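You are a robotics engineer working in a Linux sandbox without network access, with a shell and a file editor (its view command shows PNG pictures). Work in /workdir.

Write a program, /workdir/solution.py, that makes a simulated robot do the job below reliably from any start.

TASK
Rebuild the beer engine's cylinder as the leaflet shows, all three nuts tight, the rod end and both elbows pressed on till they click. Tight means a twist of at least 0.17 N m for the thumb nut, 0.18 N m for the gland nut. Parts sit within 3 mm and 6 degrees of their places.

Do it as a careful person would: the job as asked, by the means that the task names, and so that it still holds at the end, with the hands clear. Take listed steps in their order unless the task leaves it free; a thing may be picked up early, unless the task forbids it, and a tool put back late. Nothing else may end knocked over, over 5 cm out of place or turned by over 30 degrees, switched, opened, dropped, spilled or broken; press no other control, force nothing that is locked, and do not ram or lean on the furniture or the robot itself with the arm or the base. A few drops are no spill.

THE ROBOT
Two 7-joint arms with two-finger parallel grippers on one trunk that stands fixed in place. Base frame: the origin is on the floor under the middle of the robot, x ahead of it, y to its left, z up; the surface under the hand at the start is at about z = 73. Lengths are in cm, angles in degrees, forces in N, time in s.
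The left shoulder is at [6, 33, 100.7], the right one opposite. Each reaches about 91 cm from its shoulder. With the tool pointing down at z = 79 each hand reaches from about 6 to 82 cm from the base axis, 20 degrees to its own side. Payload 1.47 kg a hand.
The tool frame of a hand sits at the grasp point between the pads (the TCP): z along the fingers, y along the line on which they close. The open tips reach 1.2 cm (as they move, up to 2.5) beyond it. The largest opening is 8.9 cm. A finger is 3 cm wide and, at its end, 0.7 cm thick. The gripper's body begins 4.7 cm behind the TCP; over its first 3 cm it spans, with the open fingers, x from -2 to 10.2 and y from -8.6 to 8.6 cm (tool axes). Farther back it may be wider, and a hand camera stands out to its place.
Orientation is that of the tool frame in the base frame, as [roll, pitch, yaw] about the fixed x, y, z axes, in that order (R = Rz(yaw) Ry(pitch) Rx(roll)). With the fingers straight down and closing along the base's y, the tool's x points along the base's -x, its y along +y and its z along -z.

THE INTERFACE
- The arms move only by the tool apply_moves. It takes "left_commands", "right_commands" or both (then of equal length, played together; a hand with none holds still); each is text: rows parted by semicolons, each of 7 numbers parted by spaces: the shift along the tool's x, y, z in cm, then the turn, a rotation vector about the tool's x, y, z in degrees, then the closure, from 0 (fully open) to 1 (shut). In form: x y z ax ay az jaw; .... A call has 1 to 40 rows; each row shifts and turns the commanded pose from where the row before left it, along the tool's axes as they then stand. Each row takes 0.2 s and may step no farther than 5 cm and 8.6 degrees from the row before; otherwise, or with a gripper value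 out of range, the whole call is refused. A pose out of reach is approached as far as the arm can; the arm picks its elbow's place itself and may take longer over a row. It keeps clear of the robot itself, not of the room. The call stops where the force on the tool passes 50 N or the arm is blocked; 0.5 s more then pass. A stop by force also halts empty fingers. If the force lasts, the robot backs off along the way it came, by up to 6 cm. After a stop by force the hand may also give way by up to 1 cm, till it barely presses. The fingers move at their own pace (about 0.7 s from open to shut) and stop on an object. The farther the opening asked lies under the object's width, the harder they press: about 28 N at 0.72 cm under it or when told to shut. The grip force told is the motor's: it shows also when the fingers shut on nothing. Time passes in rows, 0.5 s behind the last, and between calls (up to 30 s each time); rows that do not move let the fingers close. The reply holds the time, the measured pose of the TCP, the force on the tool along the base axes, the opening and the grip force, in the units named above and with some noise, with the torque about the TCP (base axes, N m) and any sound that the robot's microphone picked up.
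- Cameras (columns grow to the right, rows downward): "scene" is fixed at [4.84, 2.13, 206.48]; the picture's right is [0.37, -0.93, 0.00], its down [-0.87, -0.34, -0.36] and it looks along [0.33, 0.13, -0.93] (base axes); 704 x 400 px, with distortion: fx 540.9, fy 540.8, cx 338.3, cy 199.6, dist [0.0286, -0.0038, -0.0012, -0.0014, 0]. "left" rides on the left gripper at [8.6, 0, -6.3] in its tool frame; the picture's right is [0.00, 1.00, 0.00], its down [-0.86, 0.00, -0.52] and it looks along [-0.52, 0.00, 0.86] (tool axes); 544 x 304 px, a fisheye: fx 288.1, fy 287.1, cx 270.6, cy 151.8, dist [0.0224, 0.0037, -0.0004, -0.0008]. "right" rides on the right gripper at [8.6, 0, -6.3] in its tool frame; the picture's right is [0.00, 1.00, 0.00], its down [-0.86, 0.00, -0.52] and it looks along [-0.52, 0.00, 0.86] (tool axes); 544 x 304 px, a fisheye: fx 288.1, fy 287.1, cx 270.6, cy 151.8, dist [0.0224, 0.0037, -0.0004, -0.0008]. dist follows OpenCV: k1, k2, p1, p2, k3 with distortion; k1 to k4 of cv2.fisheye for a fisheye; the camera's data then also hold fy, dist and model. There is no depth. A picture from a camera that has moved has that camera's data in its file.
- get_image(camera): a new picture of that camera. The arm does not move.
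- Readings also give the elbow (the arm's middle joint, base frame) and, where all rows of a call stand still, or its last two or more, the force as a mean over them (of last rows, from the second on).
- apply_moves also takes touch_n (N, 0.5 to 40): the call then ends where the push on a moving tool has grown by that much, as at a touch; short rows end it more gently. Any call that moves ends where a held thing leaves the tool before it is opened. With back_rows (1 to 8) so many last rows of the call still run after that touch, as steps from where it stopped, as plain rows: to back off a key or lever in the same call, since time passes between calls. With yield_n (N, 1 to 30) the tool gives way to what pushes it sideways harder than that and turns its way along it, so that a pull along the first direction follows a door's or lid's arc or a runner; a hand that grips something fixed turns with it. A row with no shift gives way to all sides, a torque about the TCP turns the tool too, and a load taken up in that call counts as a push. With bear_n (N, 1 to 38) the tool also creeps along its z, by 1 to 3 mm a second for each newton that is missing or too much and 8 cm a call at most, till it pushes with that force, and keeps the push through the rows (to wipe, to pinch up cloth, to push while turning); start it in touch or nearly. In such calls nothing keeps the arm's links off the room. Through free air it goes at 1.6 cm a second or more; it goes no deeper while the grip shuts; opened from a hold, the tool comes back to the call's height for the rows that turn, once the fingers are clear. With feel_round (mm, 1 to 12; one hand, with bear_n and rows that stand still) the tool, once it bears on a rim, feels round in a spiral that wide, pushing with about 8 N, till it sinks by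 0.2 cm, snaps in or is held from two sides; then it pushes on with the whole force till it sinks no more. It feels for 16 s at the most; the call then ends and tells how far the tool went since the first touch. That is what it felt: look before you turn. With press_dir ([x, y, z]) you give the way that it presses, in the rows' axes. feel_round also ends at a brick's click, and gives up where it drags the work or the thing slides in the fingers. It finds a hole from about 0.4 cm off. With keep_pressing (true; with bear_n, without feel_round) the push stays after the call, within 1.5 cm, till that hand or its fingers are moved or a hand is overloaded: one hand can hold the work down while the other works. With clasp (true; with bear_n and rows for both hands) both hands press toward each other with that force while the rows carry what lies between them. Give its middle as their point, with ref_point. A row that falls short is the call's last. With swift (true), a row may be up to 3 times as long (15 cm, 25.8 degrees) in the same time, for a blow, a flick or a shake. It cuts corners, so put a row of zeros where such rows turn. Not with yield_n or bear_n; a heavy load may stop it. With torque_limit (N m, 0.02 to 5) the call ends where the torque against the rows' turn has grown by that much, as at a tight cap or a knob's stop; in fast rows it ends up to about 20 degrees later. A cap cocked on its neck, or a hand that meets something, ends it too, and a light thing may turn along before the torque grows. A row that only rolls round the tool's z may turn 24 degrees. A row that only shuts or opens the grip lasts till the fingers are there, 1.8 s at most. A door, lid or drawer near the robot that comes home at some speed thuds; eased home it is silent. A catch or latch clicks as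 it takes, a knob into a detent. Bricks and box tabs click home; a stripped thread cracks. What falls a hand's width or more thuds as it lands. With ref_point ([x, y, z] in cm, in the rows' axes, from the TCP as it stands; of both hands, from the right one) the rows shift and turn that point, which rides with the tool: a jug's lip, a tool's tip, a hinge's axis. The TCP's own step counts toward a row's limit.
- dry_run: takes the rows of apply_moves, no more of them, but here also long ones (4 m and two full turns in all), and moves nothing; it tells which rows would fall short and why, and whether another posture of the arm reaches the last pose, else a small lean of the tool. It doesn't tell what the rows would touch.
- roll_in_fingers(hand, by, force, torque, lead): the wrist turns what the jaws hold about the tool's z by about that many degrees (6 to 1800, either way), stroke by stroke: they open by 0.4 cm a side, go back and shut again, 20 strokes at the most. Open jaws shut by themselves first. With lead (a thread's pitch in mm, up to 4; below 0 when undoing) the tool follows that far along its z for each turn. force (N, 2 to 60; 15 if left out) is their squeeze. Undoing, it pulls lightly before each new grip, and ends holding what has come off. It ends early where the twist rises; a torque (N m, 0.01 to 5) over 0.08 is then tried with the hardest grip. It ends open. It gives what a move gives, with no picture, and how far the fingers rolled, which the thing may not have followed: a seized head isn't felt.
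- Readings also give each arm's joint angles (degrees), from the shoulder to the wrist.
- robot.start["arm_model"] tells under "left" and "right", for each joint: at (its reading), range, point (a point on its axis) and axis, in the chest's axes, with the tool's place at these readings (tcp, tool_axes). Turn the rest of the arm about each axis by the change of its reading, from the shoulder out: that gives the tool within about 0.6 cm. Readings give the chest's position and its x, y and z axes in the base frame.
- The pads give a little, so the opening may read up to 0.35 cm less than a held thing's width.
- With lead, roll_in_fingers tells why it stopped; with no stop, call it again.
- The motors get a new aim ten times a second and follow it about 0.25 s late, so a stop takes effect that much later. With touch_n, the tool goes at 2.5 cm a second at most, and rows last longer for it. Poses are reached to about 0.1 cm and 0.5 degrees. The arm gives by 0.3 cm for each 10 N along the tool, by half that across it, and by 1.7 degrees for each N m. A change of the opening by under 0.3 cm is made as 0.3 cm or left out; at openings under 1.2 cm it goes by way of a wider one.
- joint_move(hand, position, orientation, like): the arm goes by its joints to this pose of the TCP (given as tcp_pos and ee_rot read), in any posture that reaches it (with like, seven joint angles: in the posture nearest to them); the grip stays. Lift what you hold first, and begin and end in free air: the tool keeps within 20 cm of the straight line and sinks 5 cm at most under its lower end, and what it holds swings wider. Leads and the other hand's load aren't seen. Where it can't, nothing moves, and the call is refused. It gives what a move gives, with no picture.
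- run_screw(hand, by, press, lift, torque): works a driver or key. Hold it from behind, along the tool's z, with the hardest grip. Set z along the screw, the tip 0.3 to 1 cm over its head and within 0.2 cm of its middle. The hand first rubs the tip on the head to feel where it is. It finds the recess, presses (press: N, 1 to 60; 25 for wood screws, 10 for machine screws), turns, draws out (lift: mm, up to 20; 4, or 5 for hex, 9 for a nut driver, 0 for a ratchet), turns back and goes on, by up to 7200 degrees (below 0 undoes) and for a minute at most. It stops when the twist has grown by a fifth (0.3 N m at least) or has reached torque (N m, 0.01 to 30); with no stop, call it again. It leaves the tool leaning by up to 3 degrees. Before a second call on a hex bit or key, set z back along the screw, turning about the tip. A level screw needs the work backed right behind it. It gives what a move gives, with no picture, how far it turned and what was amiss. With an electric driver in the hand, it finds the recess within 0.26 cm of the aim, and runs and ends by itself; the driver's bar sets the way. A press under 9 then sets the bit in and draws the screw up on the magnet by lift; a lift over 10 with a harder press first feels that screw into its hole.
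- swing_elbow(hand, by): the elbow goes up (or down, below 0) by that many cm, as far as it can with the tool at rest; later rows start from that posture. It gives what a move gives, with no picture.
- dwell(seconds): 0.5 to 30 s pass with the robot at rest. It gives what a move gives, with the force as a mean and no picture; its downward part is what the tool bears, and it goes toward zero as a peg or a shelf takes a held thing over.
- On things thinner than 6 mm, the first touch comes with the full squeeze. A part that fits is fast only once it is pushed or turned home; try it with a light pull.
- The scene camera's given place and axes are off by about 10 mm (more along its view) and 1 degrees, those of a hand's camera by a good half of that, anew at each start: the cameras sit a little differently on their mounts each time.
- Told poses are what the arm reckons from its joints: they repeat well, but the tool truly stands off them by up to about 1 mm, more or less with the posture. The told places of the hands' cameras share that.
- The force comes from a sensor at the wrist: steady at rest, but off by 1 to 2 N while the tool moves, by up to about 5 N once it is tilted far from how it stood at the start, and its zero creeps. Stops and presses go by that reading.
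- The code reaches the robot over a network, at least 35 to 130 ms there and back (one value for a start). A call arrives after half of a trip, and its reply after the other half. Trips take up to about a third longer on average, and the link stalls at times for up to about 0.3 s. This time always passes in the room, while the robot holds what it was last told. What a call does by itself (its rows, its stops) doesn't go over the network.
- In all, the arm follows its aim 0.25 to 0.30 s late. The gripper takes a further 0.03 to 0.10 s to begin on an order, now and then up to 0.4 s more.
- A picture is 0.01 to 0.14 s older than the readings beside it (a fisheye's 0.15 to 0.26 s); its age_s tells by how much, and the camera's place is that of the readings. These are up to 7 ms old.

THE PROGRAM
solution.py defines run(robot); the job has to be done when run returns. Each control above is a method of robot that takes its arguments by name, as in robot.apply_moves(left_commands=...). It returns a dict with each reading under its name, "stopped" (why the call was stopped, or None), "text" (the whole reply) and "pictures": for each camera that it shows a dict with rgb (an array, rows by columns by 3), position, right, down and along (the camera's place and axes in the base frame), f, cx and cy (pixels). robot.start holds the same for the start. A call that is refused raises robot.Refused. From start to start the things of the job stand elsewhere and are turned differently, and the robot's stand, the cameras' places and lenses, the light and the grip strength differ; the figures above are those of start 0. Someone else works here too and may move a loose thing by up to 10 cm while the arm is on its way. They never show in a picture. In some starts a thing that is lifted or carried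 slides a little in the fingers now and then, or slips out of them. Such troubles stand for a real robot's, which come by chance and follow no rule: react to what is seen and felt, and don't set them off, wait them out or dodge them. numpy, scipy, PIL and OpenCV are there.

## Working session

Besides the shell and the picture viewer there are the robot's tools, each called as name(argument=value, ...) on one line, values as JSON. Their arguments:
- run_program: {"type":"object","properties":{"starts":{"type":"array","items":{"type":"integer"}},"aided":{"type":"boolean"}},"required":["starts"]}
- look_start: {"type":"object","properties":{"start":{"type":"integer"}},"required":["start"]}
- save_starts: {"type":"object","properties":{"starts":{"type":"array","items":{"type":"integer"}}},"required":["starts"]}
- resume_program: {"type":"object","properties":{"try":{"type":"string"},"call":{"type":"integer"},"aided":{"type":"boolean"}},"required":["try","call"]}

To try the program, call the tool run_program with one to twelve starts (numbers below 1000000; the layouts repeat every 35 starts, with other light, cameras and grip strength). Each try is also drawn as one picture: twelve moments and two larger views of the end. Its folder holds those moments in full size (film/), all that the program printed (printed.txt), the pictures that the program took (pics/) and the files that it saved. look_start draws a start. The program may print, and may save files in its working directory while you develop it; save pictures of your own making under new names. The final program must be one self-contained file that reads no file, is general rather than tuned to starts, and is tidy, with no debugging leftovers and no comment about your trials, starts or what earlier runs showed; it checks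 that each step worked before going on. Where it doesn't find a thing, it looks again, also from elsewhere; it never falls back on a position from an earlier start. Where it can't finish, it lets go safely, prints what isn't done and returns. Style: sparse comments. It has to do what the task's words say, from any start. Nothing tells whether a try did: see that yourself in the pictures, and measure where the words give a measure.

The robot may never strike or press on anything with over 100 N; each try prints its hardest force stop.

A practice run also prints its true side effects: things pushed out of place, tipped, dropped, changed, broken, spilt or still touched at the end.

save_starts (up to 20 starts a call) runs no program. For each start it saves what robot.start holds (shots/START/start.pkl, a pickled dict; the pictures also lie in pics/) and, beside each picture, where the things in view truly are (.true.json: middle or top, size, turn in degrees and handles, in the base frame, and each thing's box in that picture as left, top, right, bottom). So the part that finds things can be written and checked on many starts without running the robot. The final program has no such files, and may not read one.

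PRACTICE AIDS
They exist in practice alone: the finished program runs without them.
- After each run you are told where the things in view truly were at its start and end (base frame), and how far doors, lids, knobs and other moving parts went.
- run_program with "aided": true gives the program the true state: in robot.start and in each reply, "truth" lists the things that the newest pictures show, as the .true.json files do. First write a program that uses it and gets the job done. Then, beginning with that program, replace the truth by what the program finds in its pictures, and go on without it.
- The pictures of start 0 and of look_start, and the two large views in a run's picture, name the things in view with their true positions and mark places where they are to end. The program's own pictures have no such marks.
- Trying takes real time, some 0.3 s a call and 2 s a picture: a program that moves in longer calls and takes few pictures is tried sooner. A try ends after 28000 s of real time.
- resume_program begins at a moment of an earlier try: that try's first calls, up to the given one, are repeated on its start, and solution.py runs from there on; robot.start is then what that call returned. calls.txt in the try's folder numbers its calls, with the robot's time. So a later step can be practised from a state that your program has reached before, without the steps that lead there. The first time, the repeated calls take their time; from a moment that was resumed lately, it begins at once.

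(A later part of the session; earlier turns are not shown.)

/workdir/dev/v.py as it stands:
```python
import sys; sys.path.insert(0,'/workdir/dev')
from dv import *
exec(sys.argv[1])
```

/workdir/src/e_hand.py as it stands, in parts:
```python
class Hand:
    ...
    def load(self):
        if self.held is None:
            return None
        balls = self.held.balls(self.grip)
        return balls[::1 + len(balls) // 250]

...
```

```bash
cd /workdir; cat src/g_cell.py src/h_grips.py src/i_work.py
```

```text
# ---------------------------------------------------------------- the workplace

def calibrate(shots, pose):
    """Fits the mount of a hand's camera together with the bottom end's pose as that hand finds it."""
    def posed(x):
        return nudged(pose, np.r_[x[6:9], 0, 0, x[9]])

    mount = shots[0].mount
    x, told = np.r_[mount, 0, 0, 0, 0], np.zeros(10)
    spread = [0.6, 0.6, 1, 0.6, 0.6, 0.6, 2, 2, 0.04, 3]
    sights = [Sight(s, BOTTOM_END, lambda x, s=s: inv(s.place(x[:6])) @ posed(x)) for s in shots]
    for s in sights:
        alone = level_fit([s.shot], BOTTOM_END, pose, (2, 2, 1, 3), (14, 12, 10, 8, 7, 6, 5, 4, 3, 2, 2, 1.5))
        s.outline(x)
        s.target = s.shot.pixel(carry(alone.pose, s.P))
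        s.weight = np.full(len(s.P), float(alone.share > 0.45 and alone.count > 120))
    x = Fit(sights, x, spread, (6, 4), told, matched=True).x
    sights += [Sight(s, BLOCK, lambda x, s=s: inv(s.place(x[:6])) @ posed(x) @ shift(BLOCK_X)) for s in shots]
    x = Fit(sights, x, spread, (5, 4, 3, 2), told).x
    sights += [Sight(s, FINGER_EDGES, lambda x, s=s: inv(s.place(x[:6])) @ s.tool, clear=True, masked=False)
               for s in shots]
    fit = Fit(sights, x, spread, (5, 4, 3, 2, 2, 1.5, 1.5), told)
    mount[:] = fit.x[:6]
    for s in shots:
        s.mask_fingers()
    fit.pose = posed(fit.x)
    return fit


class Cell:
    def __init__(self, robot):
        self.robot, self.reply = robot, robot.start
        chest = frame(self.reply["chest position"], np.array(self.reply["chest axes"], float).T)
        self.hands = [Hand(self, name, robot.start["arm_model"][name], chest) for name in HANDS]
        self.workers = []
        self.floor = BENCH + 24
        self.plan = self.top = None
        self.base, self.block = Thing("bottom end", BOTTOM_END), Thing("block", BLOCK)
        self.leaflet = Thing("leaflet", LEAFLET, gap=1.0)
        self.parts = [Thing(name) for name in LOOKS for _ in range(1 + (name in ("barrel seal", "thumb nut")))]
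        self.things = [self.base, self.block, self.leaflet] + self.parts

    def call(self, name, **arguments):
        reply = getattr(self.robot, name)(**arguments)
        if "left_tcp_pos" in reply:
            self.reply = reply
        return reply

    def balls(self, skip=()):
        return np.vstack([np.zeros((0, 4))] + [t.balls() for t in self.things if t.pose is not None and t not in skip])

    def overview(self):
        return Shot(self.call("get_image", camera="scene")["pictures"]["scene"], np.zeros(6))

    def find_bottom_end(self):
        pictures = self.robot.start["pictures"]
        shots = [Shot(pictures["scene"], np.zeros(6))] + [Shot(pictures[h.name], h.mount, h.pose) for h in self.hands]
        fit = spot_bottom_end(shots)
        if fit.share < 0.5:
            for hand in self.hands:
                hand.park()
            fit = spot_bottom_end([self.overview()] + [hand.shoot() for hand in self.hands])
        if fit.share < 0.4:
            raise Trouble("the bottom end is not to be seen")
        self.base.pose = frame((*fit.pose[:2, 3], BENCH), fit.pose[:3, :3])

    def look_down(self, hand, target, yaw, pitch=0):
        """A picture of the target from above the tallest things, taken as nearly as asked."""
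        yaw = heading(target - hand.chain.shoulder) + hand.side * yaw
        yaws = yaw + np.arange(-45, 46, 15)
        views = hand.viewpoints(target, (30, 33, 36, 40, 44), yaws, np.arange(-10, 51, 10))
        views = [v for v in views if v[1][2, 3] > BENCH + 28]
        views.sort(key=lambda v: v[0][0] / 3 + abs(v[0][1] - yaw) / 12 + abs(v[0][2] - pitch) / 10 - 2 * v[2])
        for _, pose, _ in views[:3]:
            if hand.plan(pose) is not None:
                hand.travel(pose)
                return [hand.shoot()]
        return []

    def survey(self):
        self.find_bottom_end()
        self.workers = [h for h in self.hands if apart(frame(h.chain.shoulder), self.base.pose) < 80]
        shots = []
        for hand in self.workers:
            hand.other.park()
            mine = []
            for yaw, pitch in ((45, 0), (90, 20), (135, 0), (180, 20), (225, 10), (270, 20)):
                mine += self.look_down(hand, self.base.pose[:3, 3] + 4 * UP, yaw, pitch)
            for x, y, yaw in ((-14, -18, 180), (10, -18, 90), (10, 28, 90), (-14, 28, 180), (-12, 24, 45), (-12, -16, 45)):
                target = carry(self.base.pose, (x, y, 0))
                if self.nearest(target) is hand:
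                    mine += self.look_down(hand, target, yaw, 15)
            if len(mine) < 3:
                raise Trouble(f"the {hand.name} hand cannot look at the bench")
            hand.base = self.base.pose = calibrate(mine, self.base.pose).pose
            shots += mine
        self.leaflet.pose = spot_leaflet(shots, self.base.pose).pose
        self.block.pose = level_fit(shots, BLOCK, self.base.pose @ shift(BLOCK_X), (0.5, 0.5, 0.02, 1)).pose
        self.plan = Plan(self.base.pose, (-36, 34), (-42, 58), 0.2)
        self.top = bench_top(shots, self.plan)
        self.identify(self.parts, shots)
        self.seek([part for part in self.parts if part.pose is None])

    def nearest(self, target):
        return min(self.workers, key=lambda h: norm(h.chain.shoulder[:2] - target[:2]))

    def identify(self, parts, shots, near=None):
        """Finds the parts in the shots; those that do not show are left without a pose."""
        allowed = cv2.dilate(self.top, np.ones((11, 11), np.uint8))
        if near is not None:
            allowed = allowed * (np.linalg.norm(self.plan.P[..., :2] - near[:2], axis=-1) < 16)
        for part in parts:
            part.pose = None
        for part in parts:
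            for s in shots:
                s.mask_fingers()
                if part.name != "barrel":
                    s.mask_sheet(self.leaflet.pose, (-21.6, -0.3), (21.6, 30.5))
            others = [t for t in self.things if t is not part and t is not self.leaflet]
            fit = sighting(shots, self.plan, allowed, part, others)
            if fit is not None and fit.merit > (0.2 if part.name == "barrel" else 0.3):
                part.pose = fit.pose
        tall = [p for p in self.parts if p.pose is None and p.name in ("piston", "barrel")]
        self.floor = BENCH + (24 if tall else 5 if any(p.pose is None for p in self.parts) else 0)

    def seek(self, parts):
        """Looks for parts round where they were, then all over the bench."""
        wide = [carry(self.base.pose, (x, y, 0)) for y in (-20, 8, 36) for x in (-14, 12)]
        last = parts[0].centre if len(parts) == 1 and parts[0].pose is not None else None
        for near, targets, yaws in ((last, [last], (60, 150, 240)), (None, wide, (110, 220))):
            if not parts or targets[0] is None:
                continue
            self.floor = max(self.floor, BENCH + 24 * any(p.name in ("piston", "barrel") for p in parts))
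            shots = []
            for target in targets:
                hand = self.nearest(target)
                hand.other.park()
                for yaw in yaws:
                    shots += self.look_down(hand, np.r_[target[:2], BENCH], yaw, 15)
            if shots:
                self.identify(parts, shots, near)
                parts = [p for p in parts if p.pose is None]
        if parts:
            raise Trouble("not found: " + ", ".join(p.name for p in parts))


# ---------------------------------------------------------------- ways to hold the parts

class Grip:
    """The tool's pose in a part's frame: the pads close on point, with pad = (x, distance from the tips) on it."""

    def __init__(self, width, point, yaw=0.0, pitch=0.0, pad=(0.0, 0.0), cost=0.0, play=1.1):
        R = (tool_pose((0, 0, 0), yaw) @ spin(y=pitch))[:3, :3]
        self.pose = frame(point - R @ (pad[0], 0, tip_reach(width) - pad[1]), R)
        self.width, self.gap, self.slack = width, width + play, max(width + 0.6, 1.25)
        self.pitch, self.cost = pitch, cost


def tip_grip(width, low, pitch, yaw=0.0, at=(0, 0), cost=0.0):
    """A grip of something low, with the fingers' lowest corner at that height."""
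    corner = -np.clip(pitch / 15, -1, 1) * 1.1
    point = np.array([*at, low + (1.5 - abs(corner)) * math.sin(math.radians(abs(pitch)))])
    return Grip(width, point, yaw, pitch, (corner, 0), cost + abs(pitch) / 45 + 0.15 * (pitch < 0))


def wall_grip(side, pitch):
    """A pinch of a barrel seal's wall, one finger inside it; pitched, only the pads' corners reach down."""
    if pitch == 0:
        return Grip(0.95, np.array([0, 2.46 * side, 0.15]))
    return Grip(0.56, np.array([0, 2.66 * side, 0.12]), 0, pitch, (-1.45, 0), pitch / 45, 1.2)


PITCHES = (0, 10, -10, 20, -20, 30, 40, 50)
WAISTS = {"inlet valve": (1.42, 1.8), "piston flap": (3.38, 0.12),
          "thumb nut": (2.43, 0.6), "rod seal": (1.76, 0.3), "gland nut": (3.36, 0.9)}


def grips(name):
    if name in WAISTS:
        return [tip_grip(*WAISTS[name], pitch) for pitch in PITCHES]
    if name == "barrel seal":
        return [wall_grip(side, pitch) for side in (1, -1) for pitch in (0, 30, 40, 50, 58)]
    if name == "barrel":
        return [Grip(5.38, 9.7 * UP, 0, p, (0, 1.3), abs(p) / 60, 1.6) for p in PITCHES + (-30, -40)]
    if name == "piston":
        return [Grip(1.0, z * UP, 0, p, (0, 1.4), abs(p) / 60 + (19 - z) / 10, 2.5)
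                for z in (19, 16.5) for p in PITCHES + (-30, -40, 65)]
    if name == "top end":
        return [tip_grip(3.0, 0.15, pitch, yaw, (-4.9, 0)) for yaw in (0, 180) for pitch in PITCHES]
    return []


class Seat:
    """Where a part goes: its poses in the bottom end's frame, and from how far above it is lowered."""

    def __init__(self, poses, rise, release=0.0, rolls=(0,), pitches=None):
        self.poses, self.rise, self.release, self.rolls, self.pitches = poses, rise, release, rolls, pitches


class Move:
    """A hand, a grip, and the tool's poses for taking a part and for seating it."""

    def __init__(self, score, hand, grip, take, seat):
        self.score, self.hand, self.grip, self.take, self.seat = score, hand, grip, take, seat


# ---------------------------------------------------------------- handling

HOVER = 7.0


def above(T, by):
    return shift(z=by) @ T


class Handler(Cell):
    def rate(self, hand, ways, opening, balls, need, load=None):
        """Scores ways (lists of tool poses) by the arm's ease and by the room round the hand; -9 if barred."""
        ways = np.array(ways)
        q, short = hand.chain.solve(ways.reshape(-1, 4, 4))
        ease = hand.chain.ease(q, short).reshape(ways.shape[:2]).min(1)
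        q = q.reshape(*ways.shape[:2], 7)
        ease[np.ptp(q[..., 6], axis=1) > 200] = -1
        scores = np.full(len(ways), -9.0)
        near = balls[(np.linalg.norm(balls[:, :2] - ways[0, 0, :2, 3], axis=1) < 25) | (balls[:, 2] > BENCH + 8)]
        for i in np.flatnonzero(ease > 0):
            low = min(T[2, 3] + T[2, 2] * tip_reach(opening) - 1.5 * abs(T[2, 0]) - opening / 2 * abs(T[2, 1]) for T in ways[i])
            if low < BENCH - 0.1 or hand.clearance(ways[i, 0], opening, near).min() < need:
                continue
            room = hand.clearance(ways[i], opening, near, q[i]).min()
            if load is not None:
                room = min(room, hand.clearance(ways[i, -1], opening, near, load=load).min() + 0.5)
            if room >= need:
                scores[i] = min(ease[i], 1) + 1.2 * min(room, 0.8) + 0.1 * min(room, 2) - abs(q[i, 0, 6]) / 1000
        return scores

    def takes(self, hand, part, grip, pose=None):
        """The best tool pose for taking the part with this grip, and its score."""
        poses = [T @ grip.pose for T in part.variants(part.pose if pose is None else pose)]
        ways = [[T, T @ shift(z=-2), T @ shift(z=-4.5), T @ shift(z=-HOVER), above(T, 3)] for T in poses]
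        scores = self.rate(hand, ways, grip.gap, self.balls([part]), 0.08)
        if scores.max() > -9 and hand.clearance(poses[scores.argmax()], grip.gap, part.balls(pose), fingers=False)[0] < 0.1:
            return -9, None
        return scores.max(), poses[scores.argmax()]

    def seats(self, hand, part, grip, seat):
        """The best of the seat's poses for a part held with this grip, and its score."""
        poses = [T for pose in seat.poses for T in part.variants(pose)]
        heights = np.linspace(seat.release, seat.rise + 1, 2 + int((seat.rise - seat.release) / 2.5))
        ways = [[above(hand.base @ T @ spin(z=roll) @ grip.pose, z) for z in heights for roll in seat.rolls] for T in poses]
        scores = self.rate(hand, ways, grip.slack, self.balls([part]), 0.08)
        return scores.max(), poses[scores.argmax()]

    def choose(self, part, seat):
        best = None
        for grip in sorted(grips(part.name), key=lambda g: g.cost):
            if seat.pitches is not None and grip.pitch not in seat.pitches:
                continue
            if best is not None and best.score > 4.3 - grip.cost:
                break
            for hand in self.workers:
                taking, take = self.takes(hand, part, grip)
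                if taking > -9:
                    seating, pose = self.seats(hand, part, grip, seat)
                    if seating > -9 and (best is None or taking + seating - grip.cost > best.score):
                        best = Move(taking + seating - grip.cost, hand, grip, take, pose)
        return best

    def screens(self, part):
        return [(t.solids, t.pose) for t in self.things if t is not part and t.pose is not None and t.name != "barrel"
                and t is not self.leaflet and norm(t.centre - part.centre) < 16]

    def refit(self, part, shots):
        """Corrects a loose part's pose from near; False if it is not there."""
        upright = part.pose[2, 2] > 0.97
        level = upright and part.pose[2, 3] < BENCH + 0.25
        pose = part.pose
        if level:
            pose = frame((*pose[:2, 3], BENCH), swing(pose[:3, 2], UP) @ pose[:3, :3])
        spread = (0.4, 0.03, 0.2, 4) if level else (0.4, 0.08, 3, 6)
        fit = judged_fit(shots, part, pose, spread, reaches=(9, 7, 5, 4, 3, 2, 2, 1.5), screens=self.screens(part))
        if fit.count < 15 or fit.merit < (0.15 if part.name == "barrel" else 0.3):
            return False
        part.pose = fit.pose
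        return True

    def grasp(self, part, move):
        """Looks at the part from near, closes on it and lifts it a little; False if that came to nothing."""
        hand, grip = move.hand, move.grip
        hand.other.park()
        hand.jaws(grip.gap)
        hand.travel(move.take @ shift(z=-HOVER))
        before = part.pose
        if not self.refit(part, [hand.shoot()]):
            self.seek([part])
            return False
        take = min((T @ grip.pose for T in part.variants(part.pose, 1)), key=lambda T: abs(T - move.take)[:3, :3].sum())
        if norm(part.pose[:3, 3] - before[:3, 3]) > 0.8:
            return False
        hand.go(take @ shift(z=-3.5))
        reply = hand.follow(glide(hand.aim, take @ shift(z=-0.6), step=0.4) + glide(take @ shift(z=-0.6), take, step=0.15),
                            still=1, touch_n=4)
        if reply["stopped"] and hand.off(take)[0] > 0.25:
            hand.go(take @ shift(z=-HOVER))
            return False
        hand.jaws(grip.width - SQUEEZE.get(part.name, 0.9))
        if not -0.6 < hand.opening - grip.width < 0.3 or hand.reading("grasp_force") < 1:
            hand.jaws(grip.gap)
            hand.go(take @ shift(z=-HOVER))
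            return False
        hand.held, hand.grip = part, inv(hand.pose) @ take @ inv(grip.pose)
        hand.grip[1, 3] = inv(grip.pose)[1, 3]
        part.pose = None
        hand.slide(3 * UP, still=1)
        return True

    def fetch(self, part, seat):
        for _ in range(6):
            move = self.choose(part, seat)
            if move is None:
                raise Trouble(f"no grip for the {part.name}")
            if self.grasp(part, move):
                return move
        raise Trouble(f"the {part.name} could not be taken")

    def check_hold(self, hand, shot):
        part = hand.held
        fit = judged_fit([shot], part, shot.tool @ hand.grip, (0.05, 0.05, 1, 1), reaches=(7, 5, 4, 3, 2, 2, 1.5))
        return fit

    def aim(self, hand, shot):
        """The bottom end's pose as the hand finds it from where it now is."""
        screens = [(hand.held.solids, shot.tool @ hand.grip)] * (hand.held.name != "barrel") + self.screens(self.base)
        fit = level_fit([shot], BOTTOM_END, hand.base, (0.1, 0.1, 0.04, 0.2), (4, 3, 2, 2, 1.5), screens=screens)
        return fit.pose if fit.count > 60 and fit.share > 0.35 else hand.base

    def let_go(self, hand, gap):
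        part = hand.held
        part.pose = hand.pose @ hand.grip
        hand.jaws(gap)
        hand.held = None

    def put(self, part, seat):
        move = self.fetch(part, seat)
        hand = move.hand
        hand.travel(above(hand.base @ move.seat @ inv(hand.grip), seat.rise + 1))
        shot = hand.shoot()
        self.check_hold(hand, shot)
        goal = self.aim(hand, shot) @ move.seat @ inv(hand.grip)
        hand.settle(above(goal, seat.rise))
        hand.slide(-(seat.rise - seat.release + 0.15) * UP, 0.12, touch_n=4)
        print(part.name, "ends", (hand.pose[2, 3] - goal[2, 3]).round(2), self.reply["stopped"], hand.force)
        hand.shoot()
        self.let_go(hand, move.grip.gap)
        hand.slide(hand.pose[:3, 2] * -HOVER, 1, still=1)
        hand.shoot()


SQUEEZE = {}
```

```bash
cd /workdir; cat dev/logger.py dev/x1.py dev/dv.py; ls runs; ls runs/020*/ runs/020*/pics
```

```text
class Logged:
    def __init__(self, robot):
        self._r, self.start, self.Refused, self.log = robot, robot.start, robot.Refused, [("start", {}, robot.start)]

    def __getattr__(self, name):
        def call(**k):
            try:
                r = getattr(self._r, name)(**k)
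            except self.Refused as e:
                self.log.append((name, k, str(e)))
                raise
            keep = dict(r)
            if name != "get_image":
                keep.pop("pictures", None)
            self.log.append((name, k, keep))
            for t in r.get("truth") or []:
                DEV["truth"].setdefault(t["name"], {})
                DEV["last"] = r["truth"]
            odd = [l for l in r["text"].split("\n") if not l.startswith(("left_", "right_", "time", "chest", "left joints", "right joints")) and l.strip()]
            if name != "get_image" and odd and (VERBOSE or any("touch" not in l for l in odd)):
                note("  ~", name, " | ".join(odd)[:260])
            return r
        return call


DEV = {"truth": {}, "fits": [], "notes": [], "base": 0}
VERBOSE = True


def note(*a):
    import io
    f = io.StringIO()
    print(f"[{DEV['base'] + len(DEV['robot'].log) - 1}]", *a, file=f)
    open("notes.txt", "a").write(f.getvalue())


def _wrap(cls, name, after):
    old = getattr(cls, name)

    def new(self, *a, **k):
        r = old(self, *a, **k)
        after(self, r, *a, **k)
        return r
    setattr(cls, name, new)


_Fit_init = Fit.__init__


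def _fit_init(self, sights, *a, **k):
    _Fit_init(self, sights, *a, **k)
    import sys
    f = sys._getframe(1)
    names = []
    while f and len(names) < 6:
        names.append(f.f_code.co_name)
        f = f.f_back
    if not {"sighting", "calibrate", "spot_bottom_end", "survey", "tumbled_fit"} & set(names):
        tag = [n for n in names if n not in ("free_fit", "judged_fit", "level_fit", "new", "<genexpr>", "<listcomp>")][0]
        for s in sights:
            if len(s.P):
                DEV["fits"].append((DEV["base"] + len(DEV["robot"].log) - 1, tag, getattr(s.shot, "call", 0),
                                    s.shot.lens(carry(s.relative(self.x), s.P)).astype(np.float32), self.share))
        note("  fit", tag, self.x.round(2), "n", self.count, "share %.2f" % self.share)


Fit.__init__ = _fit_init
_wrap(Hand, "shoot", lambda self, r: setattr(r, "call", DEV["base"] + len(DEV["robot"].log) - 1))


def save_state(cell, tag):
    import pickle
    n = DEV["base"] + len(DEV["robot"].log) - 1
    keep = {k: v for k, v in cell.__dict__.items() if k not in ("robot", "reply")}
    robot, reply = cell.robot, cell.reply
    cell.robot = cell.reply = None
    state = {"n": n, "model": robot.start["arm_model"], "hands": [{k: v for k, v in h.__dict__.items() if k not in ("cell", "chain", "held")} for h in cell.hands],
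             "things": [{k: v for k, v in t.__dict__.items() if k not in ("solids", "skin", "core", "middle")} for t in cell.things],
             "workers": [h.name for h in cell.workers], "floor": cell.floor, "top": np.packbits(cell.top), "origin": cell.plan.origin,
             "extra": {k: v for k, v in keep.items() if k in ("done",)}}
    cell.robot, cell.reply = robot, reply
    pickle.dump(state, open(f"state_{tag}.pkl", "wb"))
    note("== state", tag)


def load_state(cell, blob):
    import pickle, base64, zlib
    state = pickle.loads(zlib.decompress(base64.b64decode(blob)))
    DEV["base"] = state["n"]
    for h, d in zip(cell.hands, state["hands"]):
        h.__dict__.update(d)
        if "aim" not in d: h.aim = h.pose
    for t, d in zip(cell.things, state["things"]):
        t.__dict__.update(d)
    cell.workers = [h for h in cell.hands if h.name in state["workers"]]
    cell.floor = state["floor"]
    cell.plan = Plan(state["origin"], (-36, 34), (-42, 58), 0.2)
    cell.top = np.unpackbits(state["top"])[:cell.plan.P[..., 0].size].reshape(cell.plan.P.shape[:2])
    cell.__dict__.update(state["extra"])


_run = run


def run(robot):
    import pickle, time, traceback
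    np.set_printoptions(precision=2, suppress=True, linewidth=170)
    r = DEV["robot"] = Logged(robot)
    if STATE:
        import base64, zlib
        r.start = dict(r.start, arm_model=pickle.loads(zlib.decompress(base64.b64decode(STATE)))["model"])
        r.log[0] = ("start", {}, r.start)
    DEV["last"] = r.start.get("truth") or []
    t = time.time(); c = time.process_time()
    try:
        _run(r)
    except Exception:
        print("".join(traceback.format_exc().splitlines(True)[-7:]))
    finally:
        pickle.dump(r.log, open("log.pkl", "wb"))
        pickle.dump((DEV["base"], DEV["fits"]), open("fits.pkl", "wb"))
        print("real %.0f cpu %.0f" % (time.time() - t, time.process_time() - c))


def true(name):
    return [(t["centre"], t["foot_top_z"], t["yaw"], t["tilt"], t["size"]) for t in DEV.get("last", []) if t["name"].endswith(name)]


def probe(hand, name, step, n, limit, way=-UP):
    out = []
    for _ in range(n):
        r = hand.play([hand.row(frame(hand.pose[:3, :3].T @ way * step)), hand.row()])
        t = min(true(name) or [((0, 0, 0), (73, 73), 0, 0)], key=lambda t: norm(np.array(t[0]) - hand.pose[:3, 3]))
        out.append(f"{hand.pose[2, 3] - 73:.2f}:{hand.force[2]:.0f}:{t[1][0] - 73:.1f}" + ("!" + r["text"].split("heard:")[1].split("\n")[0] if "heard" in r["text"] else ""))
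        if hand.force[2] > limit:
            break
    print(name, "z:F:foot", " ".join(out), hand.force)


def rel(cell, name):
    B = inv(cell.base.pose)
    if not true(name): return name + " unseen"
    t = min(true(name), key=lambda t: norm(carry(B, t[0])[:2]) - 0.3 * t[0][2])
    return f"{name}: xy {carry(B, t[0])[:2]} z {np.array(t[1]) - 73} yaw {wrap(t[2] - heading(cell.base.pose[:3, 0])):.0f} tilt {t[3]}"


def bring(cell, part, seat):
    move = cell.fetch(part, seat)
    hand = move.hand
    note("grip", part.name, hand.name, move.grip.pitch, hand.opening)
    hand.travel(above(hand.base @ move.seat @ inv(hand.grip), seat.rise + 1))
    shot = hand.shoot()
    cell.check_hold(hand, shot)
    goal = cell.aim(hand, shot) @ move.seat @ inv(hand.grip)
    hand.settle(above(goal, seat.rise))
    hand.slide(-(seat.rise - seat.release + 0.15) * UP, 0.2, touch_n=3)
    print(part.name, "ends", (hand.pose[2, 3] - goal[2, 3]).round(2), bool(cell.reply["stopped"]), rel(cell, part.name))
    hand.shoot()
    return hand, move


def leave(cell, hand, move, name):
    cell.let_go(hand, move.grip.slack)
    hand.slide(hand.pose[:3, 2] * -HOVER, 1, still=1)
    hand.shoot()
    print("   left", rel(cell, name))


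def tamp(cell, part, width, top, pitches, limit, name):
    best = None
    for hand in cell.workers:
        for pitch in pitches:
            for yaw in (0,) if part.round else range(0, 360, 30):
                corner = -1.45 * np.sign(pitch)
                grip = Grip(width, top * UP, yaw, pitch, (corner, 0), abs(pitch) / 45, 0)
                score, pose = cell.takes(hand, part, grip, hand.base @ inv(cell.base.pose) @ part.pose)
                if score > -9 and (best is None or score - grip.cost > best[0]):
                    best = score - grip.cost, hand, pose, pitch
    _, hand, pose, pitch = best
    print("tamp", hand.name, pitch)
    hand.other.park()
    hand.jaws(width)
    hand.travel(above(pose, 2) @ shift(z=-HOVER))
    hand.shoot()
    hand.go(above(pose, 2), 1)
    hand.slide(-3 * UP, 0.2, touch_n=3)
    probe(hand, name, 0.15, 20, limit)
    hand.slide(1.5 * UP)
    hand.go(above(pose, 2) @ shift(z=-HOVER))
    hand.shoot()


def wind(cell, hand, name, width, span, strokes, lead, limit, first=False):
    def roll(a, dz=0, opening=None, step=22):
        n = math.ceil(abs(a) / step)
        return hand.rows([shift(z=dz * i / n) @ spin(z=a * i / n) for i in range(1, n + 1)], np.eye(4), opening)
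    hand.asked, wide = width - 0.9, width + 0.7
    if first:
        hand.play(roll(span / 2))
    out = []
    for k in range(strokes):
        hand.play([hand.row(opening=wide)] + roll(-span, 0, wide) + [hand.row()])
        r = hand.play(roll(span, lead * span / 360, step=12) + [hand.row()], torque_limit=limit)
        t = min(true(name), key=lambda t: norm(np.array(t[0]) - hand.pose[:3, 3]))
        out.append("%.2f/%.1f" % (hand.reading("moment")[2], t[1][0] - 73))
        if r["stopped"]:
            break
    print(name, len(out), *out, hand.force, bool(r["stopped"]), rel(cell, "top end"))


def creep(cell, hand, name, n, limit, step=2):
    out = []
    for k in range(n):
        r = hand.play([hand.row(spin(z=step)), hand.row(), hand.row()])
        t = min(true(name), key=lambda t: norm(np.array(t[0]) - hand.pose[:3, 3]))
        out.append("%.0f:%.2f:%.0f" % (lean_and_yaw(hand.pose)[1], hand.reading("moment")[2], t[2]) + ("!" + r["text"].split("heard:")[1] if "heard" in r["text"] else ""))
        if hand.reading("moment")[2] > limit:
            break
    print("creep", *out)


def run(robot):
    cell = Handler(robot)
    load_state(cell, STATE)
    P = lambda name, k=0: [p for p in cell.parts if p.name == name][k]
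    B = cell.base.pose
    hand = cell.hands[0]
    hand.shoot()
    hand.jaws(1.25)
    hand.slide(-7 * UP, 0.3, touch_n=3)
    probe(hand, "rod seal", 0.3, 30, 25)
    hand.shoot()
    hand.slide(9 * UP)
    hand.shoot()
    print(rel(cell, "rod seal"))
    P("rod seal").pose = B @ shift(z=18.8)
    save_state(cell, "seal")
    hand, move = bring(cell, P("gland nut"), Seat([shift(z=18.7)], 6.2, rolls=(-80, -40, 0, 40, 80)))
    save_state(cell, "glandon")
    wind(cell, hand, "gland nut", 3.36, 160, 25, 0.15, 0.15, True)
    creep(cell, hand, "gland nut", 20, 0.3, 3)
    leave(cell, hand, move, "gland nut")
    save_state(cell, "gland")
import sys,pickle,glob,os,json,time
def _load(files):
    src=''.join(open(f).read() for f in files)
    exec(compile(src,'<src>','exec'),globals())
_load(sorted(glob.glob('/workdir/src/[a-y]_*.py')))
np.set_printoptions(precision=3,suppress=True,linewidth=170)
def old_shot(d,n,mount,hand=None):
    c=pickle.load(open(f'/workdir/{d}/{n}.pkl','rb'))
    if hand is None: hand=min(HANDS,key=lambda h:norm(c[h+'_pose'][0]-c['position']))
    s=Shot(c,mount,frame(*c[hand+'_pose']),c[hand+'_open']); s.raw=c; s.name=n; return s
def draw(sights,x,sc=4,pad=12,box=None,dots=True):
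    shot=sights[0].shot
    for s in sights: s.outline(x)
    uv=np.vstack([s.uv for s in sights])
    if box is None:
        lo=np.maximum(uv.min(0)-pad,0).astype(int); hi=np.minimum(uv.max(0)+pad,shot.size).astype(int)
    else: lo,hi=np.array(box[:2]),np.array(box[2:])
    im=shot.rgb[lo[1]:hi[1],lo[0]:hi[0],::-1]
    if sc>20: sc=sc/max(im.shape[:2])
    im=cv2.resize(im,None,fx=sc,fy=sc,interpolation=cv2.INTER_CUBIC)
    if dots:
      for p in uv: cv2.circle(im,tuple(np.round(((p-lo+.5)*sc-.5)*16).astype(int)),16,(255,0,255),-1,cv2.LINE_AA,4)
    return np.ascontiguousarray(im[::-1,::-1]) if shot.fisheye else im
def tile(ims,width=1900,out='/tmp/m.png',labels=None):
    rows=[[]];w=0
    for i,im in enumerate(ims):
        im=np.ascontiguousarray(im)
        if labels: cv2.putText(im,str(labels[i]),(3,13),0,0.45,(0,0,0),3);cv2.putText(im,str(labels[i]),(3,13),0,0.45,(0,255,255),1)
        if w+im.shape[1]>width and rows[-1]: rows.append([]);w=0
        rows[-1].append(im);w+=im.shape[1]
    R=[]
    for r in rows:
        h=max(i.shape[0] for i in r); R.append(np.hstack([np.pad(i,((0,h-i.shape[0]),(0,2),(0,0))) for i in r]))
    W=max(r.shape[1] for r in R)
    cv2.imwrite(out,np.vstack([np.pad(r,((0,2),(0,W-r.shape[1]),(0,0))) for r in R]))
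def measure(items,x0,spread,names,reaches=(5,4,3,2,2,1.5,1.5,1.5)):
    """items: (shot, solids(x), relative(x)); dimensions are parameters too."""
    class S(Sight):
        def __init__(s,shot,f,rel,clear=False,masked=True): Sight.__init__(s,shot,None,rel,clear=clear,masked=masked); s.f=f
        def outline(s,x):
            s.solids=s.f(x); Sight.outline(s,x); s.x0=x.copy()
            s.eye=inv(s.relative(x))[:3,3]; s.step=max(0.08,3.0*norm(s.eye)/s.shot.focal[0])
            s.allP=np.vstack([q.edges(s.eye,s.step)[0] for q in s.solids])
            from scipy.spatial import cKDTree
            s.idx=cKDTree(s.allP).query(s.P)[1] if len(s.P) else np.zeros(0,int)
        def misses(s,x):
            P=np.vstack([q.edges(s.eye,s.step)[0] for q in s.f(x)])
            if len(P)!=len(s.allP):
                P2=np.vstack([q.edges(s.eye,s.step)[0] for q in s.f(2*s.x0-x)])
                P=2*s.allP-P2 if len(P2)==len(s.allP) else s.allP
            return ((s.shot.lens(carry(s.relative(x),P[s.idx]))-s.target)*s.normal).sum(1)
    ss=[S(*i) for i in items]
    f=Fit(ss,x0,spread,reaches)
    print(' '.join(f'{n}={v:.3f}({e:.3f})' for n,v,e in zip(names,f.x,f.error) if e>0)); print('share',np.round(f.shares,2))
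    return f,ss
class Pm:
    def __init__(s,/,**k): s.names=list(k); s.x0=[v[0] for v in k.values()]; s.sp=[v[1] for v in k.values()]
    def __call__(s,x):
        class O: pass
        o=O(); o.__dict__.update(zip(s.names,x)); return o

if os.path.exists('/tmp/m.png'): os.remove('/tmp/m.png')

def pose_of(r,h): return frame(r[h+'_tcp_pos'],Rotation.from_euler('xyz',r[h+'_ee_rot'],degrees=True).as_matrix())
def rundir(k):
    return sorted(glob.glob(f'/workdir/runs/*_start{k}'))[-1] if isinstance(k,int) else glob.glob(f'/workdir/runs/{k}*')[0]
def load_log(k): return pickle.load(open(rundir(k)+'/log.pkl','rb'))
def log_shots(log,mounts=None):
    mounts=mounts or {h:np.zeros(6) for h in HANDS+('scene',)}
    out=[];last=log[0][2]
    for i,(name,kw,r) in enumerate(log):
        if isinstance(r,dict) and 'left_tcp_pos' in r: last=r
        if name=='get_image':
            c=kw['camera']
            s=Shot(r['pictures'][c],mounts[c]) if c=='scene' else Shot(r['pictures'][c],mounts[c],pose_of(last,c),last[c+'_opening'])
            s.cam=c;s.call=i;s.truth=r.get('truth'); out.append(s)
    return out
def survey_data(k):
    f=f'/tmp/sv_{k}.pkl'
    log=pickle.load(open(sorted(glob.glob(f'/workdir/runs/*_start{k}'))[0]+'/log.pkl','rb'))
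    if os.path.exists(f):
        mounts,base=pickle.load(open(f,'rb')); shots=log_shots(log,mounts)
    else:
        shots=log_shots(log); base=pickle.load(open('/tmp/fix.pkl','rb'))[k%35]; base[2,3]=73
        mounts={'scene':np.zeros(6)}
        for h in HANDS:
            m=[s for s in shots if s.cam==h]
            if m: base=calibrate(m,base).pose; mounts[h]=m[0].mount
        pickle.dump((mounts,base),open(f,'wb')); shots=log_shots(log,mounts)
    st=log[0][2]; truth={}
    for r in [st]+[r for n,_,r in log if n=='get_image']:
        tr=r.get('truth') or []
        for t in (tr if isinstance(tr,list) else sum(tr.values(),[])): truth[(t['name'],tuple(t['centre']))]=t
    return [s for s in shots if s.cam!='scene'],base,[t for t in truth.values() if 'stopper' not in t['name']],[s for s in shots if s.cam=='scene']
def show_fits(k,lo=0,hi=10**9,sc=380,tags=None,plain=False):
    log=load_log(k); b,fits=pickle.load(open(rundir(k)+'/fits.pkl','rb')); ims=[];labs=[]
    for n,tag,call,uv,share in fits:
        if not lo<=n<=hi or (tags and tag not in tags) or call<=b: continue
        r=log[call-b][2]; rgb=list(r['pictures'].values())[0]['rgb']
        l=np.maximum(uv.min(0)-25,0).astype(int); h=np.minimum(uv.max(0)+25,(544,304)).astype(int)
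        im=(255*(rgb[l[1]:h[1],l[0]:h[0],::-1]/255.)**0.75).astype(np.uint8); f=sc/max(im.shape[:2])
        im=cv2.resize(im,None,fx=f,fy=f,interpolation=cv2.INTER_CUBIC)
        if not plain:
          for p in uv: cv2.circle(im,tuple(np.round(((p-l+.5)*f-.5)*16).astype(int)),14,(255,0,255),-1,cv2.LINE_AA,4)
        ims.append(im[::-1,::-1]); labs.append(f'{call} {tag} {share:.2f}')
    tile(ims,labels=labs)
def show_pics(k,calls=None,lo=0,hi=10**9,f=0.85):
    log=load_log(k); b,_=pickle.load(open(rundir(k)+'/fits.pkl','rb')); ims=[];labs=[]
    for i,(n,kw,r) in enumerate(log):
        if n=='get_image' and (i+b in calls if calls else lo<=i+b<=hi):
            im=(255*(list(r['pictures'].values())[0]['rgb'][...,::-1]/255.)**0.75).astype(np.uint8)
            im=cv2.resize(im,None,fx=f,fy=f,interpolation=cv2.INTER_CUBIC)
            ims.append(im if kw['camera']=='scene' else im[::-1,::-1]); labs.append(i+b)
    tile(ims,labels=labs)
def truths(k,name,lo=0,hi=10**9):
    log=load_log(k); b,_=pickle.load(open(rundir(k)+'/fits.pkl','rb')); last=None
    for i,(n,kw,r) in enumerate(log):
        if isinstance(r,dict) and lo<=i+b<=hi:
            t=[(t['centre'],t['yaw'],t['tilt']) for t in r.get('truth') or [] if t['name'].endswith(name)]
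            if t and t!=last: print(i+b,n,t); last=t
def calls(k,lo,hi,h='left'):
    log=load_log(k); b,_=pickle.load(open(rundir(k)+'/fits.pkl','rb'))
    for i,(n,kw,r) in enumerate(log):
        if not lo<=i+b<=hi: continue
        if n=='get_image': print(i+b,'pic',kw['camera']); continue
        if isinstance(r,str): print(i+b,n,'REFUSED',r); continue
        rows=(kw.get(h+'_commands') or '').split(';')
        print(i+b,n[:5],len(rows),{a:(round(v,2) if isinstance(v,float) else v) for a,v in kw.items() if 'commands' not in a} or '',np.round(r[h+'_tcp_pos'],2),np.round(r[h+'_ee_rot'],1),'op',r[h+'_opening'],r[h+'_grasp_force'],'F',r[h+'_wrist_force'],'M',r[h+'_moment'],'STOP' if r.get('stopped') else '')
def run_state(k):
    fs=glob.glob(rundir(k)+'/state_*.pkl') or glob.glob('/workdir/runs/009*/state_survey.pkl')
    return pickle.load(open(fs[0],'rb'))
def run_shots(k,st=None):
    st=st or run_state(k); log=load_log(k); b,_=pickle.load(open(rundir(k)+'/fits.pkl','rb'))
    m={h['name']:h['mount'] for h in st['hands']}; m['scene']=np.zeros(6)
    return {s.call+b:s for s in log_shots(log,m)}, {h['name']:h['base'] for h in st['hands']}
004_start0
005_start0
006_start0
007_start35
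008_start36
008_start37
008_start38
008_start39
008_start40
008_start41
008_start42
008_start43
008_start44
008_start45
008_start46
008_start47
009_start35
010_start35
011_start35
012_start35
013_start35
014_start35
015_start35
016_start35
017_start35
018_start35
019_start35
020_start35
runs/020_start35/:
calls.txt
film
film.png
fits.pkl
log.pkl
notes.txt
pics
printed.txt
solution.py
state_gland.pkl
state_glandon.pkl
state_seal.pkl

runs/020_start35/pics:
493_left.json
493_left.png
494_left.json
494_left.png
518_left.json
518_left.png
520_left.json
520_left.png
523_left.json
523_left.png
530_left.json
530_left.png
535_left.json
535_left.png
564_left.json
564_left.png
```

```bash
cd /workdir; cat runs/020_start35/printed.txt; python3 dev/v.py "show_pics('020')"; ls start0/pics pics | head -30
```

```text
rod seal z:F:foot 27.09:4:23.6 27.05:8:23.6 26.83:9:23.4 26.66:10:23.2 26.40:11:22.9 26.03:11:22.6 25.80:11:22.3 25.46:11:22.0 25.14:12:21.7 24.89:12:21.4 24.56:11:21.1 24.25:11:20.8 24.03:12:20.6 23.66:11:20.2 23.38:12:19.9 23.07:11:19.6 22.92:14:19.5 22.90:18:19.5 22.87:22:19.4 22.78:27:19.3 [-11.5   4.7  27.3]
rod seal: xy [ 0.02 -0.02] z [19.2 20.5] yaw -71 tilt 6
gland nut ends 0.26 True gland nut: xy [-0.08  0.08] z [18.9 21. ] yaw -38 tilt 1
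gland nut 8 0.03/18.8 -0.01/18.7 0.06/18.7 -0.03/18.6 0.04/18.6 0.04/18.5 0.07/18.4 -0.09/18.4 [0.3 1.6 0. ] True top end: xy [-1.58 -0.02] z [15.  19.6] yaw -90 tilt 1
creep -83:0.01:-40 -86:0.11:-42 -89:0.16:-44 -92:0.13:-47 -95:0.17:-50 -98:0.26:-52 -100:0.28:-55 -103:0.37:-57
   left gland nut: xy [-0.08  0.08] z [18.4 20.5] yaw -57 tilt 1
real 371 cpu 1
pics:

start0/pics:
000_left.json
000_left.png
000_right.json
000_right.png
000_scene.json
000_scene.png
```

View /tmp/m.png

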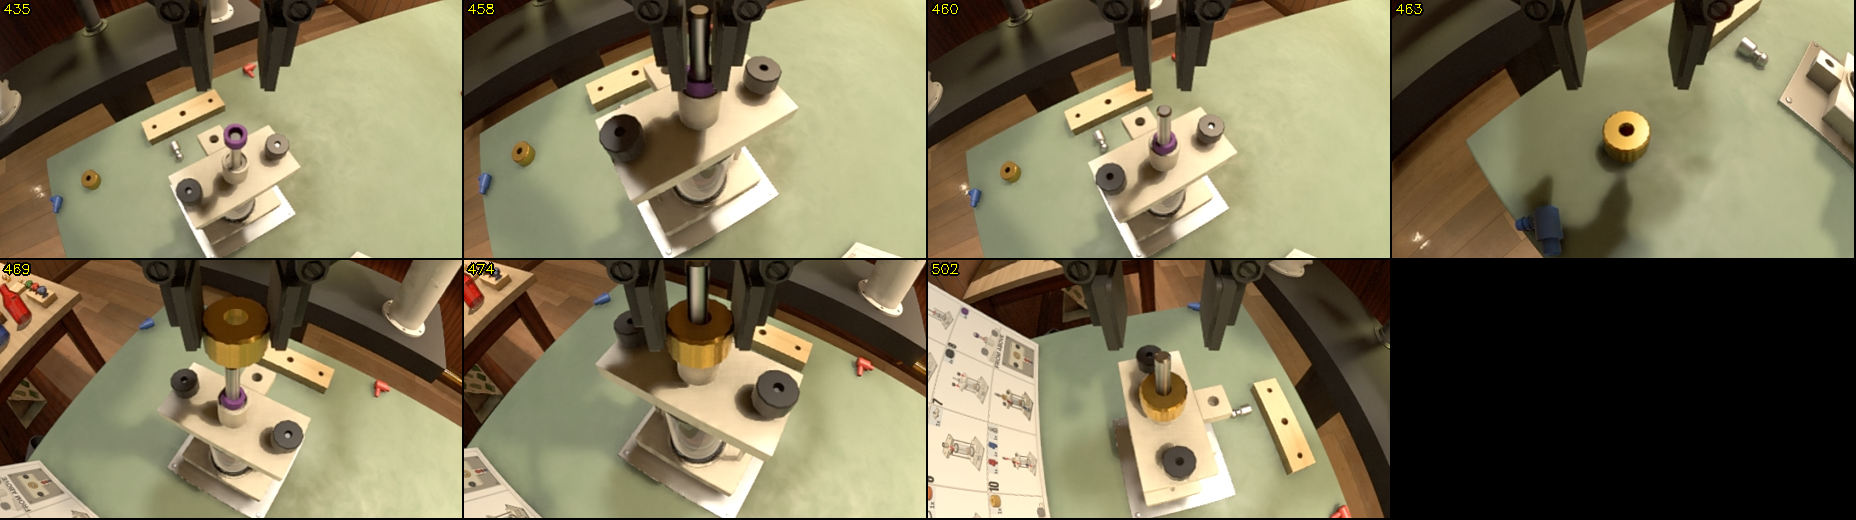

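```bash
cd /workdir; python3 dev/v.py "
S,B=run_shots('020')
ims=[]
for c,box in ((435,(200,60,340,200)),(458,(200,130,340,270)),(460,(200,70,340,210)),(469,(200,80,340,220)),(474,(200,130,340,270)),(502,(200,80,340,220))):
    im=S[c].rgb[box[1]:box[3],box[0]:box[2],::-1][::-1,::-1]
    ims.append(cv2.resize((255*(im/255.)**0.75).astype(np.uint8),None,fx=4.4,fy=4.4,interpolation=cv2.INTER_CUBIC))
tile(ims)
"; cat runs/020_start35/notes.txt | head -30; python3 -c "
import pickle
l=pickle.load(open('runs/020_start35/log.pkl','rb'))
for t in l[-1][2]['truth']: print(t)"
```

```text
[437]   ~ apply_moves stopped in row 24 (left hand): the force on the tool changed by as much as was asked; the commanded pose now lies on the row's line, as far along as the tool got
[460] == state seal
[463]   fit refit [-0.1  -0.02 -0.   -0.   -0.01  0.  ] n 114 share 0.65
[467] grip gland nut left 0 3.48
[469]   fit check_hold [ 0.06  0.01 -0.04 -0.24  0.12  0.  ] n 107 share 0.56
[469]   fit aim [ 0.02  0.03 -0.   -0.03] n 455 share 0.39
[473]   ~ apply_moves stopped in row 32 (left hand): the force on the tool changed by as much as was asked; the commanded pose now lies on the row's line, as far along as the tool got
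[474] == state glandon
[491]   ~ apply_moves stopped in row 3 (left hand): the torque grew by the amount asked; the commanded pose is now the measured one
[502] == state gland
{'name': 'barrel seal', 'centre': [55.9, 12.0, 76.6], 'size': [5.9, 5.9, 0.7], 'yaw': -1.0, 'tilt': 0, 'foot_top_z': [76.2, 76.9]}
{'name': 'cylinder barrel', 'centre': [55.9, 12.0, 82.2], 'size': [5.4, 5.4, 11.8], 'yaw': -53.0, 'tilt': 0, 'foot_top_z': [76.3, 88.1]}
{'name': 'piston', 'centre': [55.8, 12.0, 86.7], 'size': [4.1, 4.1, 21.0], 'yaw': 165.0, 'tilt': 0, 'foot_top_z': [76.2, 97.2]}
{'name': 'top end', 'centre': [54.3, 12.1, 90.3], 'size': [12.6, 9.1, 4.4], 'yaw': -91.0, 'tilt': 1, 'foot_top_z': [88.0, 92.6]}
{'name': 'thumb nut', 'centre': [55.8, 7.0, 90.5], 'size': [2.5, 2.5, 1.8], 'yaw': -124.0, 'tilt': 0, 'foot_top_z': [89.6, 91.4]}
{'name': 'thumb nut', 'centre': [55.8, 17.0, 90.4], 'size': [2.5, 2.5, 1.8], 'yaw': -128.0, 'tilt': 0, 'foot_top_z': [89.5, 91.3]}
{'name': 'gland nut', 'centre': [55.8, 12.1, 92.5], 'size': [3.5, 3.5, 2.0], 'yaw': -57.0, 'tilt': 1, 'foot_top_z': [91.4, 93.5]}
{'name': 'rod end', 'centre': [42.1, 7.8, 73.9], 'size': [1.9, 1.9, 3.6], 'yaw': 0.0, 'tilt': 97, 'foot_top_z': [72.7, 75.1]}
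{'name': 'inlet elbow', 'centre': [40.5, -18.9, 73.7], 'size': [1.8, 3.3, 3.3], 'yaw': -121.0, 'tilt': 90, 'foot_top_z': [72.5, 74.9]}
{'name': 'outlet elbow', 'centre': [31.7, 30.3, 73.7], 'size': [1.8, 3.3, 3.3], 'yaw': 5.0, 'tilt': 90, 'foot_top_z': [72.5, 74.9]}
{'name': 'cylinder leaflet', 'centre': [84.3, 4.7, 86.3], 'size': [42.0, 19.3, 26.5], 'yaw': -87.0, 'tilt': 0, 'foot_top_z': [73.0, 99.5]}
{'name': 'blue stopper', 'centre': [46.3, -58.5, 76.4], 'size': [3.0, 3.0, 5.2], 'yaw': 90.0, 'tilt': 0, 'foot_top_z': [73.8, 79.0]}
{'name': 'red stopper', 'centre': [46.3, -64.5, 76.4], 'size': [3.0, 3.0, 5.2], 'yaw': 90.0, 'tilt': 0, 'foot_top_z': [73.8, 79.0]}
{'name': 'red decanter', 'centre': [55.3, -61.0, 79.7], 'size': [5.8, 5.8, 13.5], 'yaw': 90.0, 'tilt': 0, 'foot_top_z': [73.0, 86.5]}
```

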